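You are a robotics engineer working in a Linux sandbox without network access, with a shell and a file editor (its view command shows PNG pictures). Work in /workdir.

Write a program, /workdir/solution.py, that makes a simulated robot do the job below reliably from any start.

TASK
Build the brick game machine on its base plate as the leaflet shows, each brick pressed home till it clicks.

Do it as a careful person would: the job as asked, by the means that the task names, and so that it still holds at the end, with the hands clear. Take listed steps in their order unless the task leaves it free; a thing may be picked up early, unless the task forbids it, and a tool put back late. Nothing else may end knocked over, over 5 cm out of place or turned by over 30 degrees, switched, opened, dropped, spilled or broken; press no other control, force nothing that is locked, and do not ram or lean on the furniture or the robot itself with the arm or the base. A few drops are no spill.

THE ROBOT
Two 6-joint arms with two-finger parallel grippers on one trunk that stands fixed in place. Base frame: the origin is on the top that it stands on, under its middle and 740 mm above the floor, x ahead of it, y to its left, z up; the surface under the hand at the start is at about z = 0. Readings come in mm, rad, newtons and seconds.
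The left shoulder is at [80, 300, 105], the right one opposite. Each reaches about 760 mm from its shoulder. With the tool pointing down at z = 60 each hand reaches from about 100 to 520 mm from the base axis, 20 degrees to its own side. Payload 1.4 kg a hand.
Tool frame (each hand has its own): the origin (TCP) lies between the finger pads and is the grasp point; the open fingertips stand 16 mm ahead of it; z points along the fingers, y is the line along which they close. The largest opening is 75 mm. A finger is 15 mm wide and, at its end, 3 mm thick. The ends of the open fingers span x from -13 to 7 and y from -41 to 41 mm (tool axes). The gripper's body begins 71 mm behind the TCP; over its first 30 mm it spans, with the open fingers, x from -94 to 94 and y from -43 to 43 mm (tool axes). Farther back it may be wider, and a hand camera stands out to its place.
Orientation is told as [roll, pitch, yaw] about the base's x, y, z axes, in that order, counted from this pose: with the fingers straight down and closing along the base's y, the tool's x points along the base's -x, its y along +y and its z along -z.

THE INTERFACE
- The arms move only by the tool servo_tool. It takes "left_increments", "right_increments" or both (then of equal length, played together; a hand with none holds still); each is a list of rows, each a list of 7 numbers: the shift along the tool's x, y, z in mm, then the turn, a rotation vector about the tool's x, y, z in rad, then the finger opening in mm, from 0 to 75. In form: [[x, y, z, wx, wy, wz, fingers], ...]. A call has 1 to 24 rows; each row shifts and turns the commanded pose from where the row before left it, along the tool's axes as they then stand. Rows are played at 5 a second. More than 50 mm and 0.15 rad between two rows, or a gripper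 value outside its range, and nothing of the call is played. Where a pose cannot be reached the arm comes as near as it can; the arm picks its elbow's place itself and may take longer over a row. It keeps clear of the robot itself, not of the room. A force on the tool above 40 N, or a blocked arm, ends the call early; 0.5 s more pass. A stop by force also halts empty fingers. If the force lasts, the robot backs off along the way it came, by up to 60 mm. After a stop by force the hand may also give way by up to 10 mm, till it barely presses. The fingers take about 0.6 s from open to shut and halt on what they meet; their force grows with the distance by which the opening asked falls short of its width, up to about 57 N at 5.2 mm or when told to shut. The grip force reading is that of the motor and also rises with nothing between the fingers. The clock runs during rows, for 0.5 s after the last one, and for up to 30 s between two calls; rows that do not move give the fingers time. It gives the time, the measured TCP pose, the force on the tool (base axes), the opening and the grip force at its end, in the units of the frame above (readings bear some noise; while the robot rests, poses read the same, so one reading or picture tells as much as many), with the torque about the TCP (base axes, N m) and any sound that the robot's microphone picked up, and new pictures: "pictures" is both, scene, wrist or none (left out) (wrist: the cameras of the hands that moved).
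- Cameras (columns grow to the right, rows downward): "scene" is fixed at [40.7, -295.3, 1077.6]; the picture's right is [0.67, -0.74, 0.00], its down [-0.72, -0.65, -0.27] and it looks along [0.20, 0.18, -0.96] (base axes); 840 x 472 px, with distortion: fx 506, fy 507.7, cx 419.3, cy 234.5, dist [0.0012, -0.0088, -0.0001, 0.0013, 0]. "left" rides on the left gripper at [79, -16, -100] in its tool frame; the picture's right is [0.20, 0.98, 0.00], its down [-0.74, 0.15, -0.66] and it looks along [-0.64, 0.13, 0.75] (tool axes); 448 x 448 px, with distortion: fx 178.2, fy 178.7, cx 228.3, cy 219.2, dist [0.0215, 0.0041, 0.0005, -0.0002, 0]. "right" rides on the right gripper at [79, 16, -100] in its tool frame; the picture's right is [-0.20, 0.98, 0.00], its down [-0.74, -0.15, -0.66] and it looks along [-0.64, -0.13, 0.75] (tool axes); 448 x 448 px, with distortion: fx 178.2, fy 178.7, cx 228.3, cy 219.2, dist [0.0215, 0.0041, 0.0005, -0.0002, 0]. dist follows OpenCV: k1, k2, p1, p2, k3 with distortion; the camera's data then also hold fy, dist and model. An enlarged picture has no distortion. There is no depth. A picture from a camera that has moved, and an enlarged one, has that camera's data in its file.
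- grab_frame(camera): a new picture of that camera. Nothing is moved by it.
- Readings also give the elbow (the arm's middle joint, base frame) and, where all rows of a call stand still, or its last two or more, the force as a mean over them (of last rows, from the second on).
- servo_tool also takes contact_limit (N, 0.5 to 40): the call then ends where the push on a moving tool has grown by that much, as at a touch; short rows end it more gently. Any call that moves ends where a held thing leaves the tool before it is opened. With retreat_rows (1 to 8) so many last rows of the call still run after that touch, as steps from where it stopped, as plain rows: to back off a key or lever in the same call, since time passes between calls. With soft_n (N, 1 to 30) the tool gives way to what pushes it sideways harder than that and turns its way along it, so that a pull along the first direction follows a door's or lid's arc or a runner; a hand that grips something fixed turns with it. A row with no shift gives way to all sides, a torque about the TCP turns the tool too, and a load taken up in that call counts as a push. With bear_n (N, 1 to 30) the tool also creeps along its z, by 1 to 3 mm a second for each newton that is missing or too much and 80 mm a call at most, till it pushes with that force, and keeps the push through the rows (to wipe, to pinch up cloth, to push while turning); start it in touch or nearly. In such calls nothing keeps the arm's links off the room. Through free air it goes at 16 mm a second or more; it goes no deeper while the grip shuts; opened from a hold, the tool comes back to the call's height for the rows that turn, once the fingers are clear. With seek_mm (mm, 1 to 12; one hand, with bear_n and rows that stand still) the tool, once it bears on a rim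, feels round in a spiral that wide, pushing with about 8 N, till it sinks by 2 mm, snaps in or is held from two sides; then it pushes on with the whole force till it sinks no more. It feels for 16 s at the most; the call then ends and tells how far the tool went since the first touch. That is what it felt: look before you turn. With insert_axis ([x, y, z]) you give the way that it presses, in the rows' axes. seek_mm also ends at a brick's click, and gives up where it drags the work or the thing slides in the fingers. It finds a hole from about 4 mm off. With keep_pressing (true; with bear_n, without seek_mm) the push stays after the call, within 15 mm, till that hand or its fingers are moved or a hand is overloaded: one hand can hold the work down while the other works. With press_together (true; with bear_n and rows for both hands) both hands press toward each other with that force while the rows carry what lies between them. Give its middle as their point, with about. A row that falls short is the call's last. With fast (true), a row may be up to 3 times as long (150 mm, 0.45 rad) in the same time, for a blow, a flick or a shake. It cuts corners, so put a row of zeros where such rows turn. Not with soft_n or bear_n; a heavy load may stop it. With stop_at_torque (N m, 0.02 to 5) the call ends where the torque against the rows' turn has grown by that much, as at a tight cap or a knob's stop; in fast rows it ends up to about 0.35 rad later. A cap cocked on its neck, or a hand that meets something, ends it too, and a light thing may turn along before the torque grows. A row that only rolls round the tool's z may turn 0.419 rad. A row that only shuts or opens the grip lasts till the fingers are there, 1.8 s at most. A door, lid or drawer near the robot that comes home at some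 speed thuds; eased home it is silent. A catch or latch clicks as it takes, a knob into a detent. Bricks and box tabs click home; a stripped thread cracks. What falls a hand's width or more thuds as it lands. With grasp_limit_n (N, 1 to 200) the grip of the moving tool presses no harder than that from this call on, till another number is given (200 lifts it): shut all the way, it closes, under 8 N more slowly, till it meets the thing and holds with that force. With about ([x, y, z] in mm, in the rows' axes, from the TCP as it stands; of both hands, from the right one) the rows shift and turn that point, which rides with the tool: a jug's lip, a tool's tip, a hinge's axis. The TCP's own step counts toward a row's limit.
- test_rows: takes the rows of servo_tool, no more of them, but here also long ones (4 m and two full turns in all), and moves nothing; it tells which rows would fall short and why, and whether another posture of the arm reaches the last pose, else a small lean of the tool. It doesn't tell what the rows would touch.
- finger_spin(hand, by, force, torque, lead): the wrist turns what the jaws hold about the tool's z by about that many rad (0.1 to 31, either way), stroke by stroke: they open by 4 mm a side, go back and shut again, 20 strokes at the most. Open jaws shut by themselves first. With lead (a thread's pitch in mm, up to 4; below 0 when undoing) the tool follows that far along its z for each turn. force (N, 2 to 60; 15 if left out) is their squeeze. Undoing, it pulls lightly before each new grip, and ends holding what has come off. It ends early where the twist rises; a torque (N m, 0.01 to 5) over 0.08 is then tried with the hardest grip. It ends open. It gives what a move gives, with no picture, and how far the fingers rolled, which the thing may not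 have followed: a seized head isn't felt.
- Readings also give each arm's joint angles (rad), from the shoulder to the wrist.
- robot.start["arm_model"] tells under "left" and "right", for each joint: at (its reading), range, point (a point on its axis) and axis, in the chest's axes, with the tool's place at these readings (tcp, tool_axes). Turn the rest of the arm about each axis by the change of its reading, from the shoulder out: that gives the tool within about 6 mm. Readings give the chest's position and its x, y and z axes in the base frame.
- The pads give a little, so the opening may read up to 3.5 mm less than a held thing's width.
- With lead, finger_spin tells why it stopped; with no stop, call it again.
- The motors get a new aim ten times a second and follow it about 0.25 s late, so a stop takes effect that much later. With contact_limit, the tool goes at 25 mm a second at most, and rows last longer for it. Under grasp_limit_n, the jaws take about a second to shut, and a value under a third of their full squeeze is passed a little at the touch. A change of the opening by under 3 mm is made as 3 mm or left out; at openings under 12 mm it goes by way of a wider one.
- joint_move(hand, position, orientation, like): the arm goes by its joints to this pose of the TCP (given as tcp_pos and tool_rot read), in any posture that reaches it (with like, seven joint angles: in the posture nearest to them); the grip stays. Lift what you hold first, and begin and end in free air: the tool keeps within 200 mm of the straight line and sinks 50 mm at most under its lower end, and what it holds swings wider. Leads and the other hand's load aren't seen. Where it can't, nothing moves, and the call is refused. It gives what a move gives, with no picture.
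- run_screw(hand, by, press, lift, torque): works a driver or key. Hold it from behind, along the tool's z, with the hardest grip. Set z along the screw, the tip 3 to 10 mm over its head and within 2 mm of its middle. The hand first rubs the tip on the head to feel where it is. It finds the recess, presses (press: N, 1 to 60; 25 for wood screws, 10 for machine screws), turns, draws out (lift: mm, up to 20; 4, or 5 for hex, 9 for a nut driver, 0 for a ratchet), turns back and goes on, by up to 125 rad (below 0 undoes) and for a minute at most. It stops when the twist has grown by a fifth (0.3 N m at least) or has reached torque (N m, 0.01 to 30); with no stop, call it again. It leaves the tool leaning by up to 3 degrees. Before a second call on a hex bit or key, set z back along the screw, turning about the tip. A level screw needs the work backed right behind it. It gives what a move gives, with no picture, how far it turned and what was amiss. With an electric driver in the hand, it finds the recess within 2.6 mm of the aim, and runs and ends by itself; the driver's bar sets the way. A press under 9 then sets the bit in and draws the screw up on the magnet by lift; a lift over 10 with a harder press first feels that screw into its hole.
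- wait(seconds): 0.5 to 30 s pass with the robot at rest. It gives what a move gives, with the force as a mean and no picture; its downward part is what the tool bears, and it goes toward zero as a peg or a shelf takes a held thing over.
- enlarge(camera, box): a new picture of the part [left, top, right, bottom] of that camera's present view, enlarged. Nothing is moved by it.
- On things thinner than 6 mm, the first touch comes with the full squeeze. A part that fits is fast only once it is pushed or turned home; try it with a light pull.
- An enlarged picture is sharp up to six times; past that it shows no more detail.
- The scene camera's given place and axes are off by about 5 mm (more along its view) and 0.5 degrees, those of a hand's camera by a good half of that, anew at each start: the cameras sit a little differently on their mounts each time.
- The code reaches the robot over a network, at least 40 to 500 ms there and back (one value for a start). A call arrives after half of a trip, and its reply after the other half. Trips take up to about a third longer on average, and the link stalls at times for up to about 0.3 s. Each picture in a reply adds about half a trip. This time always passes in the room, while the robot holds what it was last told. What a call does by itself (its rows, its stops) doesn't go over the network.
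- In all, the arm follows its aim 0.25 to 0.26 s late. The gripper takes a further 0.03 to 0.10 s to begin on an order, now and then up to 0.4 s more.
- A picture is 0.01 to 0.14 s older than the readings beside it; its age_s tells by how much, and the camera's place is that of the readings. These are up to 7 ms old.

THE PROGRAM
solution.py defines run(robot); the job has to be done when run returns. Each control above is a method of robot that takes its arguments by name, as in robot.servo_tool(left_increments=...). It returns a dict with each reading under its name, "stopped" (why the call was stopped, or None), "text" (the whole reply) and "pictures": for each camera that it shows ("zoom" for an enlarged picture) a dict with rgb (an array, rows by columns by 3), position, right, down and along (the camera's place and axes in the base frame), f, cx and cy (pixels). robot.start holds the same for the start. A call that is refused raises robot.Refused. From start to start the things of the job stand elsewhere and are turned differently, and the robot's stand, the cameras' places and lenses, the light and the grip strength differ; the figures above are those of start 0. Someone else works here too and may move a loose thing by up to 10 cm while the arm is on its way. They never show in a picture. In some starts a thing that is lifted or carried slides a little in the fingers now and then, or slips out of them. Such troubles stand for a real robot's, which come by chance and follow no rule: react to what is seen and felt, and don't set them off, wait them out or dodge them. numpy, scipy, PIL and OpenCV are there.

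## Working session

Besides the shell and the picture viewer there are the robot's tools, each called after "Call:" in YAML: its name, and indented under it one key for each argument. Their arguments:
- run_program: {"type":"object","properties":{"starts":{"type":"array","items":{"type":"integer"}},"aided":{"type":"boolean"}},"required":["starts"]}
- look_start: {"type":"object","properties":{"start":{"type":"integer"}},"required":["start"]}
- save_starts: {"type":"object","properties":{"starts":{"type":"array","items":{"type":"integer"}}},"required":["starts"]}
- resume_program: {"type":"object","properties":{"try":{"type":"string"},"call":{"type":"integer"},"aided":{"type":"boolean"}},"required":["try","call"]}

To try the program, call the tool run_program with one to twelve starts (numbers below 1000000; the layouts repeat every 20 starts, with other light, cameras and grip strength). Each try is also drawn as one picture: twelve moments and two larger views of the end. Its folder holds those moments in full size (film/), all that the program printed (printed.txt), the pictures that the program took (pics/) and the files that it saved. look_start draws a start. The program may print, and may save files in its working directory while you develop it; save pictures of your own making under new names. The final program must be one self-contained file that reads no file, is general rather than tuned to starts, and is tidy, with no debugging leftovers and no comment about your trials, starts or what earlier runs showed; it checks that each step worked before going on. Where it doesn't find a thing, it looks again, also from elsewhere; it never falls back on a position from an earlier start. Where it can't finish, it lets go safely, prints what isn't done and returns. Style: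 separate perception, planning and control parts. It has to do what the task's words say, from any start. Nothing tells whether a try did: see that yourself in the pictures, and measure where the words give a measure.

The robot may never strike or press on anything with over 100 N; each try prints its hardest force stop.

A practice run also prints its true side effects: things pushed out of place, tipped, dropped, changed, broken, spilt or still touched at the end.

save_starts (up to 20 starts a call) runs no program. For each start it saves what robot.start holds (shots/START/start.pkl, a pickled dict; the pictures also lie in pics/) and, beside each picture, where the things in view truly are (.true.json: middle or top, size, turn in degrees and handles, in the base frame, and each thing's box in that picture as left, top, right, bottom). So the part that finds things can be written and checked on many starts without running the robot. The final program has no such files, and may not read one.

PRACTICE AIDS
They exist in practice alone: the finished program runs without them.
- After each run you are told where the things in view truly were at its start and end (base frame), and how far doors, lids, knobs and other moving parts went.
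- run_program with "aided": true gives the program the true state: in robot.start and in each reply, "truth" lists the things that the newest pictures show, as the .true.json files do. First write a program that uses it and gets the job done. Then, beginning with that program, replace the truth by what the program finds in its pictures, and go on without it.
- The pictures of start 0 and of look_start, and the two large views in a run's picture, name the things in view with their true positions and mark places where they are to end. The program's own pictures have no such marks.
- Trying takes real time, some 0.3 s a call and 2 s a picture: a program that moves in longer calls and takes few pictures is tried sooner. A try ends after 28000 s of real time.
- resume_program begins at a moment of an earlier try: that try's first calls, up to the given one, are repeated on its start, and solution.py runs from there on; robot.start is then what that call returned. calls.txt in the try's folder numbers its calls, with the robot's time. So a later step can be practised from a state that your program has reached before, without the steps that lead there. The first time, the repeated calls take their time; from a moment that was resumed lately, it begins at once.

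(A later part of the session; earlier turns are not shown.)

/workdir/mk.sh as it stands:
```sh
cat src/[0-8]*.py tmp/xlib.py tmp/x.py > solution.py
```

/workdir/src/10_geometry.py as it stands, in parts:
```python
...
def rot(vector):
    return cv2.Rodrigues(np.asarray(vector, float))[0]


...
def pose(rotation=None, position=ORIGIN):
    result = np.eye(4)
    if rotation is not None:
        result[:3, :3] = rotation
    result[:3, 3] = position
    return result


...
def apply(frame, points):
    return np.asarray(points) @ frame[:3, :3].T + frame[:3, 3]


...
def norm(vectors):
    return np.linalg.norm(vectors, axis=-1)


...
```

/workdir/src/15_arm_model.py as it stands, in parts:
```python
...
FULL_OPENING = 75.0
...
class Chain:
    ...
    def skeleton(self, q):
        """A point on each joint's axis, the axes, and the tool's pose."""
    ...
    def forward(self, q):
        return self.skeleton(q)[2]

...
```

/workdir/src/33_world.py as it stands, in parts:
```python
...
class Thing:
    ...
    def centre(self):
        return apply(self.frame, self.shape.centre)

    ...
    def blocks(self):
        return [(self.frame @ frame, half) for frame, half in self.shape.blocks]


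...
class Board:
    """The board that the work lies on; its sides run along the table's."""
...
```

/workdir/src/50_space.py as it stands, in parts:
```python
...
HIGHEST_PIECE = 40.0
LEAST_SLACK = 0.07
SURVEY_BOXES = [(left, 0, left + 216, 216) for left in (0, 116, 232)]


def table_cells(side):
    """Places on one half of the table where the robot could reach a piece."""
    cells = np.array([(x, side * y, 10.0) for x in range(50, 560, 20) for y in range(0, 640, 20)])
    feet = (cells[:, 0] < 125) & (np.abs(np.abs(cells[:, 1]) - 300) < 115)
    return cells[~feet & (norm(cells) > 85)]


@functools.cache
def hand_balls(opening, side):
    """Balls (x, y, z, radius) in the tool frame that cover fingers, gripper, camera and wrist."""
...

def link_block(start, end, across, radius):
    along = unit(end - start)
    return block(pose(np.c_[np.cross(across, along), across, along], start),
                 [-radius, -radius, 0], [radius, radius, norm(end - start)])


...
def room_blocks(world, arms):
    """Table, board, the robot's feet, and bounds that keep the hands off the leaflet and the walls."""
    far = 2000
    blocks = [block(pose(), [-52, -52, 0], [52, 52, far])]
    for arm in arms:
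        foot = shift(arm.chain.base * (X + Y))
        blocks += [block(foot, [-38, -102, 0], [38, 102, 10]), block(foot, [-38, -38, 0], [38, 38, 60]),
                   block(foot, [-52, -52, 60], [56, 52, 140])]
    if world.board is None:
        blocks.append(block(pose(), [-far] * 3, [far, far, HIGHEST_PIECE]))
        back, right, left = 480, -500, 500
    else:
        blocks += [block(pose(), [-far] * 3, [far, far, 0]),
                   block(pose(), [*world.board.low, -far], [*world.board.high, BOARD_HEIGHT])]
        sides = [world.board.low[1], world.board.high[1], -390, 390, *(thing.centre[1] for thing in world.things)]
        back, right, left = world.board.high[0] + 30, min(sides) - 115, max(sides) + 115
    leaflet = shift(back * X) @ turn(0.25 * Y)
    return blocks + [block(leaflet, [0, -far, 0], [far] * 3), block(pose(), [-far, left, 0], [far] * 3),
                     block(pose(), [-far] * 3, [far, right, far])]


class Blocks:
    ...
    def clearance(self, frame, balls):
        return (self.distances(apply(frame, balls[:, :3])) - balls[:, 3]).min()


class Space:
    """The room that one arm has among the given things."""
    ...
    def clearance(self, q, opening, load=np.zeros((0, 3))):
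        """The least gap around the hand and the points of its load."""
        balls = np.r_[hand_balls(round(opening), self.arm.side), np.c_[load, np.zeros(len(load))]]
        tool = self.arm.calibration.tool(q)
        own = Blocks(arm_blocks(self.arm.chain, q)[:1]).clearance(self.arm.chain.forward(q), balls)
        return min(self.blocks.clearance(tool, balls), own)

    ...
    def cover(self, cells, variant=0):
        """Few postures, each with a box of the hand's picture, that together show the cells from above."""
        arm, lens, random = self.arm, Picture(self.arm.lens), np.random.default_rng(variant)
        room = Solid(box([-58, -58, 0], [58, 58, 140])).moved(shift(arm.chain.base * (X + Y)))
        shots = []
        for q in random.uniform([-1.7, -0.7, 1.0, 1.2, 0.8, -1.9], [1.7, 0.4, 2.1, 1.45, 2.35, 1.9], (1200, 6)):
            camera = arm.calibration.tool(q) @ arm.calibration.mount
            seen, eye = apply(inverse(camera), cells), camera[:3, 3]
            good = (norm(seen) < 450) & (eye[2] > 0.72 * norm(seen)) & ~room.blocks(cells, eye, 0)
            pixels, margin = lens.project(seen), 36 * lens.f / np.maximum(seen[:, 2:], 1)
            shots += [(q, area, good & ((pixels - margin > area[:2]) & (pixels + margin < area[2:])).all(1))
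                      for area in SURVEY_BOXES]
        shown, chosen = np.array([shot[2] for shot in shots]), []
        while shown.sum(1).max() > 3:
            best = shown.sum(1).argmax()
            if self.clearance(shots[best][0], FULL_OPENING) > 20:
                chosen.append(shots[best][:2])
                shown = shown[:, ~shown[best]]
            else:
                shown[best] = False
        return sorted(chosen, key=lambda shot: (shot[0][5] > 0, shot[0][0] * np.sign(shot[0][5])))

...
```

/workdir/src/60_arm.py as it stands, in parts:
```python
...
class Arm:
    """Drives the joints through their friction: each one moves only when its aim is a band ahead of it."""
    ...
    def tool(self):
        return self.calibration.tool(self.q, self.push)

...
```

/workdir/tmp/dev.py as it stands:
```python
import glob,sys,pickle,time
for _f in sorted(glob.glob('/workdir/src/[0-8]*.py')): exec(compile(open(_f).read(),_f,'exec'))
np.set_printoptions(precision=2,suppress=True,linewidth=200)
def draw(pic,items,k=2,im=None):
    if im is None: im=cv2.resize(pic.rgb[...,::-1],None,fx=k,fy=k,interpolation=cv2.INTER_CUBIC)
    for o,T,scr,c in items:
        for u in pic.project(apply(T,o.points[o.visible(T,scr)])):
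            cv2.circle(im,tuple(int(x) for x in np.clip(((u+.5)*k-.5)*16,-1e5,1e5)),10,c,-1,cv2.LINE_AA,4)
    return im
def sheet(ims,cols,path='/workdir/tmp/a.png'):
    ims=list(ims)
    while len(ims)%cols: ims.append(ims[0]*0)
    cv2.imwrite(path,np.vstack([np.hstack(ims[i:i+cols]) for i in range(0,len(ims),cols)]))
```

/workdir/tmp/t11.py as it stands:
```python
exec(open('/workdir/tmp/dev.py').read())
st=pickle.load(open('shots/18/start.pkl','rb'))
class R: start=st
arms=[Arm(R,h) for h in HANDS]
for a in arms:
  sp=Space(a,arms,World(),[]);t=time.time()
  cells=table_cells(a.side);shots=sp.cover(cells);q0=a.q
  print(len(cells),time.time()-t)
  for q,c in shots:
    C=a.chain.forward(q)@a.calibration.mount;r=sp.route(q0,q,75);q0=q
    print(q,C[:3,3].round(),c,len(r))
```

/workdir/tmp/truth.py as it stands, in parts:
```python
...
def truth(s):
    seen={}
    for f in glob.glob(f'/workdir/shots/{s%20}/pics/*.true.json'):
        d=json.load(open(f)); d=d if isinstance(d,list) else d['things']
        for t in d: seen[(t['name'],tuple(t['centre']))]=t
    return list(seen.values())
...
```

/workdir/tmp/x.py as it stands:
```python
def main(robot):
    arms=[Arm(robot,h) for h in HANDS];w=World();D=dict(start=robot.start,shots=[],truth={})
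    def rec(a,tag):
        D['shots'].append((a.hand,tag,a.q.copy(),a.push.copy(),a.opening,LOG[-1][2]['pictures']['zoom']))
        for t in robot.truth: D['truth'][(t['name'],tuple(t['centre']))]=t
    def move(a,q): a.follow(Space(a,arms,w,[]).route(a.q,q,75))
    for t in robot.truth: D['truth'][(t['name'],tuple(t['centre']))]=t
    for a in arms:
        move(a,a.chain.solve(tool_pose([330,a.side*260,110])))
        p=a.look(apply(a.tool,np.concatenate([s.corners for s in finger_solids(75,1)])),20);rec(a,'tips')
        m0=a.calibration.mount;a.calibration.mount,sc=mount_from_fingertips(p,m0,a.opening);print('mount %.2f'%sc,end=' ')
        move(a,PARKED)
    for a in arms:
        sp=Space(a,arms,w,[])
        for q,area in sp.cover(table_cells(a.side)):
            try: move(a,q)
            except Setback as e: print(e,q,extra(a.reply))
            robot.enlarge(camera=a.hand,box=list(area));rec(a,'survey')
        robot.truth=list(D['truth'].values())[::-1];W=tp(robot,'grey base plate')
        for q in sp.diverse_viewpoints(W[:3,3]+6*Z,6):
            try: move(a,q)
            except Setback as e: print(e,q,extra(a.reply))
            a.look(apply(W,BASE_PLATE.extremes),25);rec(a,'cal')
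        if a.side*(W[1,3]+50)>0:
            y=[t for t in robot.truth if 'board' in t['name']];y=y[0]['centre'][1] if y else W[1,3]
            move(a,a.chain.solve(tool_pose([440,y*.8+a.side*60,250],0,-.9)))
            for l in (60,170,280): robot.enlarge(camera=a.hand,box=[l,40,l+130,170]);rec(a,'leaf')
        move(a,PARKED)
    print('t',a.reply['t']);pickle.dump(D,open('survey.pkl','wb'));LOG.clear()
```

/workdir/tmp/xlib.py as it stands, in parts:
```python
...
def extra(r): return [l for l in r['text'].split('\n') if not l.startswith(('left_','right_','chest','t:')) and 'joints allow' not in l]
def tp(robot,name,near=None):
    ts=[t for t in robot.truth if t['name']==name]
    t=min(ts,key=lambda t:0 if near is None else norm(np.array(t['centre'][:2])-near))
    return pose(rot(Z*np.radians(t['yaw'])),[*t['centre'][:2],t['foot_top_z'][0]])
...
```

View /workdir/runs/023_start4/film.png

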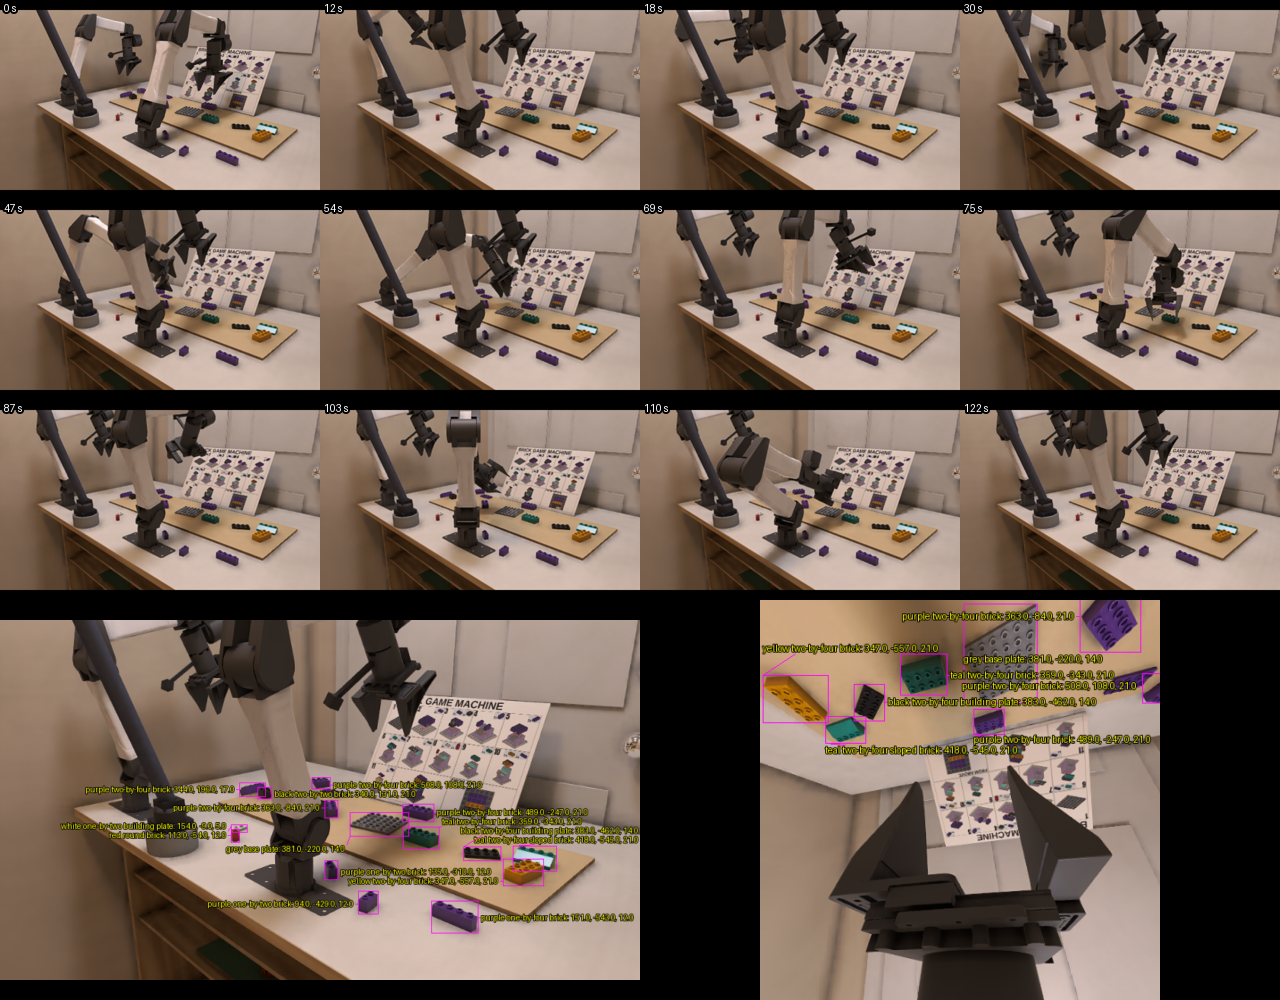

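```bash
cd /workdir && python3 - <<'E'
exec(open('/workdir/tmp/dev.py').read())
D=pickle.load(open('runs/023_start4/survey.pkl','rb'))
class R: start=D['start']
a=Arm(R,'left')
ims=[]
for h,tag,q,push,op,p in D['shots']:
    if h=='left' and tag=='survey':
        print(q,a.chain.skeleton(q)[0][2:5].round().tolist(),a.chain.forward(q)[:3,3].round(),apply(a.chain.forward(q),hand_balls(75,1)[:,:3])[:,1].max().round());ims.append(cv2.resize(p['rgb'][...,::-1],(300,300)))
sheet(ims,4)
print([t for t in D['truth'].values() if 'brick' not in t['name'] and 'plate' not in t['name']],len(D['truth']))
E
```

```text
[ 1.01 -0.49  1.9   1.37  1.81 -0.38] [[5.0, 389.0, 338.0], [128.0, 191.0, 436.0], [141.0, 169.0, 367.0]] [197. 183. 204.] 278.0
[ 1.25 -0.34  1.55  1.35  1.91 -1.32] [[38.0, 364.0, 354.0], [105.0, 167.0, 497.0], [118.0, 128.0, 435.0]] [231.  93. 309.] 200.0
[ 0.67 -0.08  1.51  1.44  2.05 -1.85] [[59.0, 301.0, 368.0], [242.0, 155.0, 462.0], [258.0, 142.0, 390.0]] [365. 203. 270.] 247.0
[ 0.24 -0.33  1.84  1.34  2.06 -0.58] [[-3.0, 315.0, 355.0], [231.0, 259.0, 430.0], [252.0, 254.0, 359.0]] [279. 349. 219.] 385.0
[ 0.12  0.2   1.44  1.32  2.1  -1.65] [[133.0, 291.0, 364.0], [380.0, 262.0, 406.0], [393.0, 260.0, 333.0]] [432. 379. 215.] 402.0
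[ 0.08 -0.38  1.75  1.4   2.14 -1.67] [[-17.0, 306.0, 350.0], [211.0, 289.0, 457.0], [237.0, 286.0, 388.0]] [293. 409. 281.] 429.0
[-0.05 -0.5   1.9   1.42  1.76 -1.07] [[-46.0, 295.0, 337.0], [185.0, 306.0, 436.0], [208.0, 307.0, 366.0]] [233. 378. 211.] 419.0
[-0.11  0.14  1.99  1.46  1.99 -0.67] [[116.0, 306.0, 367.0], [354.0, 333.0, 288.0], [323.0, 330.0, 222.0]] [222. 411. 108.] 451.0
[-0.38 -0.1   1.97  1.45  1.49  0.07] [[53.0, 297.0, 368.0], [287.0, 391.0, 354.0], [275.0, 387.0, 281.0]] [215. 344. 126.] 451.0
[0.77 0.1  1.49 1.19 1.86 1.71] [[94.0, 268.0, 368.0], [271.0, 97.0, 424.0], [290.0, 79.0, 354.0]] [342.  37. 196.] 154.0
[] 17
```

View /workdir/tmp/a.png

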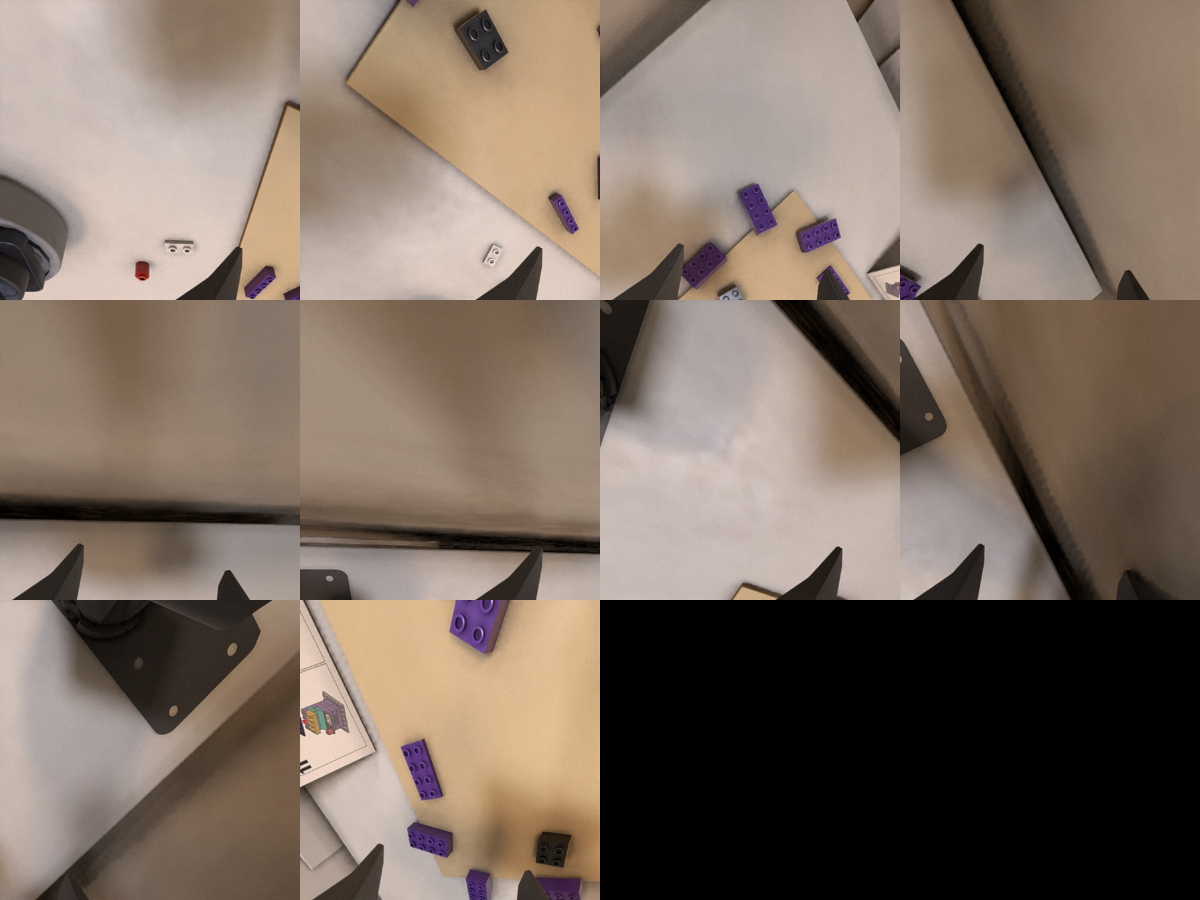

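```bash
cd /workdir
python3 - <<'E'
s=open('src/50_space.py').read()
s=s.replace('''def link_block(''','''def link_balls(chain, q):
    """Balls that cover elbow and forearm; the forearm's tube starts beside the elbow's axis."""
    (_, shoulder, elbow, wrist, *_), axes, _ = chain.skeleton(q)
    corner = wrist - rot(-axes[1] * chain.crook) @ (wrist - elbow) * np.cos(chain.crook)
    return np.c_[[(shoulder + 2 * elbow) / 3, elbow, *np.linspace(corner, wrist, 5)], [42, 55, 48, 38, 38, 38, 50]]


def link_block(''')
s=s.replace("back, right, left = 480, -500, 500","back, right, left = 480, -LEAST_WIDTH, LEAST_WIDTH")
s=s.replace("LEAST_SLACK = 0.07\n","LEAST_WIDTH = 430.0\nLEAST_SLACK = 0.07\n")
s=s.replace("return min(self.blocks.clearance(tool, balls), own)","return min(self.blocks.clearance(tool, balls), self.blocks.clearance(pose(), link_balls(self.arm.chain, q)), own)")
s=s.replace('''            camera = arm.calibration.tool(q) @ arm.calibration.mount
''','''            if self.clearance(q, FULL_OPENING) < 20:
                continue
            camera = arm.calibration.tool(q) @ arm.calibration.mount
''').replace('''            if self.clearance(shots[best][0], FULL_OPENING) > 20:
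                chosen.append(shots[best][:2])
                shown = shown[:, ~shown[best]]
            else:
                shown[best] = False
''','''            chosen.append(shots[best][:2])
            shown = shown[:, ~shown[best]]
''').replace("[-1.7, -0.7, 1.0, 1.2, 0.8, -1.9]","[-0.6, -0.7, 1.0, 1.2, 0.8, -1.9]").replace("(1200, 6)","(1500, 6)")
s=s.replace("        return sorted(chosen, key=lambda shot","        self.left=cells[~np.any([s[2] for s in shots if any(s[0] is c[0] and s[1]==c[1] for c in chosen)],0)]\n        return sorted(chosen, key=lambda shot")
open('src/50_space.py','w').write(s)
E
echo "  print(sp.left[:,:2].astype(int).tolist())" >> tmp/t11.py; python3 tmp/t11.py
```

```text
781 1.2962367534637451
[ 0.98 -0.3   2.    1.41  2.13 -1.49] [269. 236. 316.] (0, 0, 216, 216) 1
[ 0.44  0.17  2.01  1.43  2.05 -0.67] [240. 311. 228.] (0, 0, 216, 216) 1
[ 0.39 -0.02  1.4   1.43  1.69 -0.72] [263. 298. 317.] (116, 0, 332, 216) 1
[ 0.38  0.23  1.09  1.42  2.26 -0.9 ] [331. 307. 382.] (0, 0, 216, 216) 1
[ 0.28 -0.11  1.83  1.32  2.26 -1.34] [292. 370. 334.] (116, 0, 332, 216) 1
[ 0.28 -0.11  1.83  1.32  2.26 -1.34] [292. 370. 334.] (0, 0, 216, 216) 1
[0.18 0.21 1.5  1.44 1.28 0.97] [303. 128. 283.] (232, 0, 448, 216) 1
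[ 0.33 -0.4   1.76  1.43  0.91  0.32] [101. 198. 332.] (232, 0, 448, 216) 1
[0.33 0.3  1.05 1.41 1.44 1.25] [349.  64. 346.] (116, 0, 332, 216) 1
[0.35 0.11 1.78 1.43 0.98 0.87] [226. 107. 289.] (232, 0, 448, 216) 1
[[50, 420], [50, 440], [50, 460], [50, 480], [50, 500], [50, 520], [50, 540], [50, 560], [50, 580], [50, 600], [50, 620], [70, 440], [70, 460], [70, 480], [70, 500], [70, 520], [70, 540], [70, 560], [70, 580], [70, 600], [70, 620], [90, 440], [90, 460], [90, 480], [90, 500], [90, 520], [90, 540], [90, 560], [90, 580], [90, 600], [90, 620], [110, 460], [110, 480], [110, 500], [110, 520], [110, 540], [110, 560], [110, 580], [110, 600], [110, 620], [130, 580], [130, 600], [130, 620], [150, 580], [150, 600], [150, 620], [170, 300], [170, 600], [170, 620], [190, 600], [190, 620], [210, 620], [230, 620], [490, 620], [510, 600], [510, 620], [530, 580], [530, 600], [530, 620], [550, 560], [550, 580], [550, 600], [550, 620]]
781 1.287048101425171
[ 0.6  -0.24  2.02  1.43  1.64 -0.91] [ 205. -313.  242.] (232, 0, 448, 216) 1
[ 0.44  0.17  2.01  1.43  2.05 -0.67] [ 240. -312.  230.] (232, 0, 448, 216) 1
[ 0.42 -0.46  2.05  1.29  2.13 -1.31] [ 224. -372.  318.] (116, 0, 332, 216) 1
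[ 0.38  0.23  1.09  1.42  2.26 -0.9 ] [ 330. -308.  383.] (232, 0, 448, 216) 1
[ 0.28 -0.11  1.83  1.32  2.26 -1.34] [ 292. -371.  336.] (232, 0, 448, 216) 1
[ 0.28 -0.11  1.83  1.32  2.26 -1.34] [ 292. -371.  336.] (116, 0, 332, 216) 1
[ 0.13 -0.64  2.1   1.31  1.85 -0.82] [ 124. -386.  262.] (232, 0, 448, 216) 1
[-0.25 -0.48  2.09  1.44  1.11  1.49] [ 247. -202.  312.] (0, 0, 216, 216) 1
[-0.1  -0.48  1.84  1.43  1.18  1.11] [ 189. -179.  352.] (116, 0, 332, 216) 1
[0.32 0.1  1.28 1.38 1.56 0.98] [ 287. -106.  323.] (116, 0, 332, 216) 1
[[50, -420], [50, -440], [50, -460], [50, -480], [50, -500], [50, -520], [50, -540], [50, -560], [50, -580], [50, -600], [50, -620], [70, -440], [70, -460], [70, -480], [70, -500], [70, -520], [70, -540], [70, -560], [70, -580], [70, -600], [70, -620], [90, -460], [90, -480], [90, -500], [90, -520], [90, -540], [90, -560], [90, -580], [90, -600], [90, -620], [110, -460], [110, -480], [110, -500], [110, -520], [110, -540], [110, -560], [110, -580], [110, -600], [110, -620], [130, -480], [130, -500], [130, -520], [130, -540], [130, -560], [130, -580], [130, -600], [130, -620], [150, -600], [150, -620], [170, -600], [170, -620], [190, -600], [190, -620], [210, -620], [230, -620], [270, 0], [290, 0], [490, -620], [510, -600], [510, -620], [530, -580], [530, -600], [530, -620], [550, -560], [550, -580], [550, -600], [550, -620]]
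```

```bash
cd /workdir && python3 - <<'E'
s=open('src/50_space.py').read()
i=s.index('def table_cells');j=s.index('@functools.cache\ndef hand_balls')
s=s[:i]+'''def table_cells(side, near, far):
    """Places in front of the robot that lie between near and far to one side."""
    cells = np.array([(x, side * y, 10.0) for x in range(50, 560, 20) for y in np.arange(near, far, 20)]).reshape(-1, 3)
    feet = (cells[:, 0] < 125) & (np.abs(np.abs(cells[:, 1]) - 300) < 115)
    return cells[~feet & (norm(cells) > 85)]


'''+s[j:]
import re
s=re.sub(r"        self.left=.*\n","",s)
s=s.replace("[-0.6, -0.7, 1.0, 1.2, 0.8, -1.9]","[-1.3, -0.7, 1.0, 1.2, 0.8, -1.9]").replace("(1500, 6)","(1800, 6)")
s=s.replace("if self.clearance(q, FULL_OPENING) < 20:\n","if arm.chain.forward(q)[2, 3] < 110 or self.clearance(q, FULL_OPENING) < 20:\n")
s=s.replace('''        sides = [world.board.low[1], world.board.high[1], -390, 390, *(thing.centre[1] for thing in world.things)]
        back, right, left = world.board.high[0] + 30, min(sides) - 115, max(sides) + 115
''','''        back = world.board.high[0] + 30
        right, left = min(world.board.low[1] - 60, -LEAST_WIDTH), max(world.board.high[1] + 60, LEAST_WIDTH)
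''').replace("while shown.sum(1).max() > 3","while shown.sum(1).max() > 1")
open('src/50_space.py','w').write(s)
s=open('tmp/x.py').read()
i=s.index("        sp=Space(a,arms,w,[])");j=s.index("        for q in sp.diverse")
s=s[:i]+'''        robot.truth=list(D['truth'].values())[::-1]
        import sys;sys.path.append('/workdir/tmp');from truth import truth
        key=lambda t:(t['name'],tuple(t['centre']))
        lay=max(range(20),key=lambda s:sum(key(t) in D['truth'] for t in truth(s)));D['layout']=lay;robot.truth=truth(lay)
        W=tp(robot,'grey base plate');w.board=None
        for near,far in ((0,390),(400,a.side*W[1,3]+470)):
            sp=Space(a,arms,w,[])
            for q,area in sp.cover(table_cells(a.side,near,far)) if far>near else []:
                try: move(a,q)
                except Setback as e: print(e,q,extra(a.reply))
                robot.enlarge(camera=a.hand,box=list(area));rec(a,'survey')
            w.board=Board(np.array([170,W[1,3]-390]),np.array([480,W[1,3]+390]))
        w.board=None;sp=Space(a,arms,w,[])
'''+s[j:]
s=s.replace("[440,y*.8+a.side*60,250],0,-.9","[470,y*.8+a.side*60,260],0,-1.3").replace("for l in (60,170,280): robot.enlarge(camera=a.hand,box=[l,40,l+130,170])","for l in (40,215): robot.enlarge(camera=a.hand,box=[l,10,l+190,200])")
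open('tmp/x.py','w').write(s)
E
sh mk.sh
```

```text
(no output)
```

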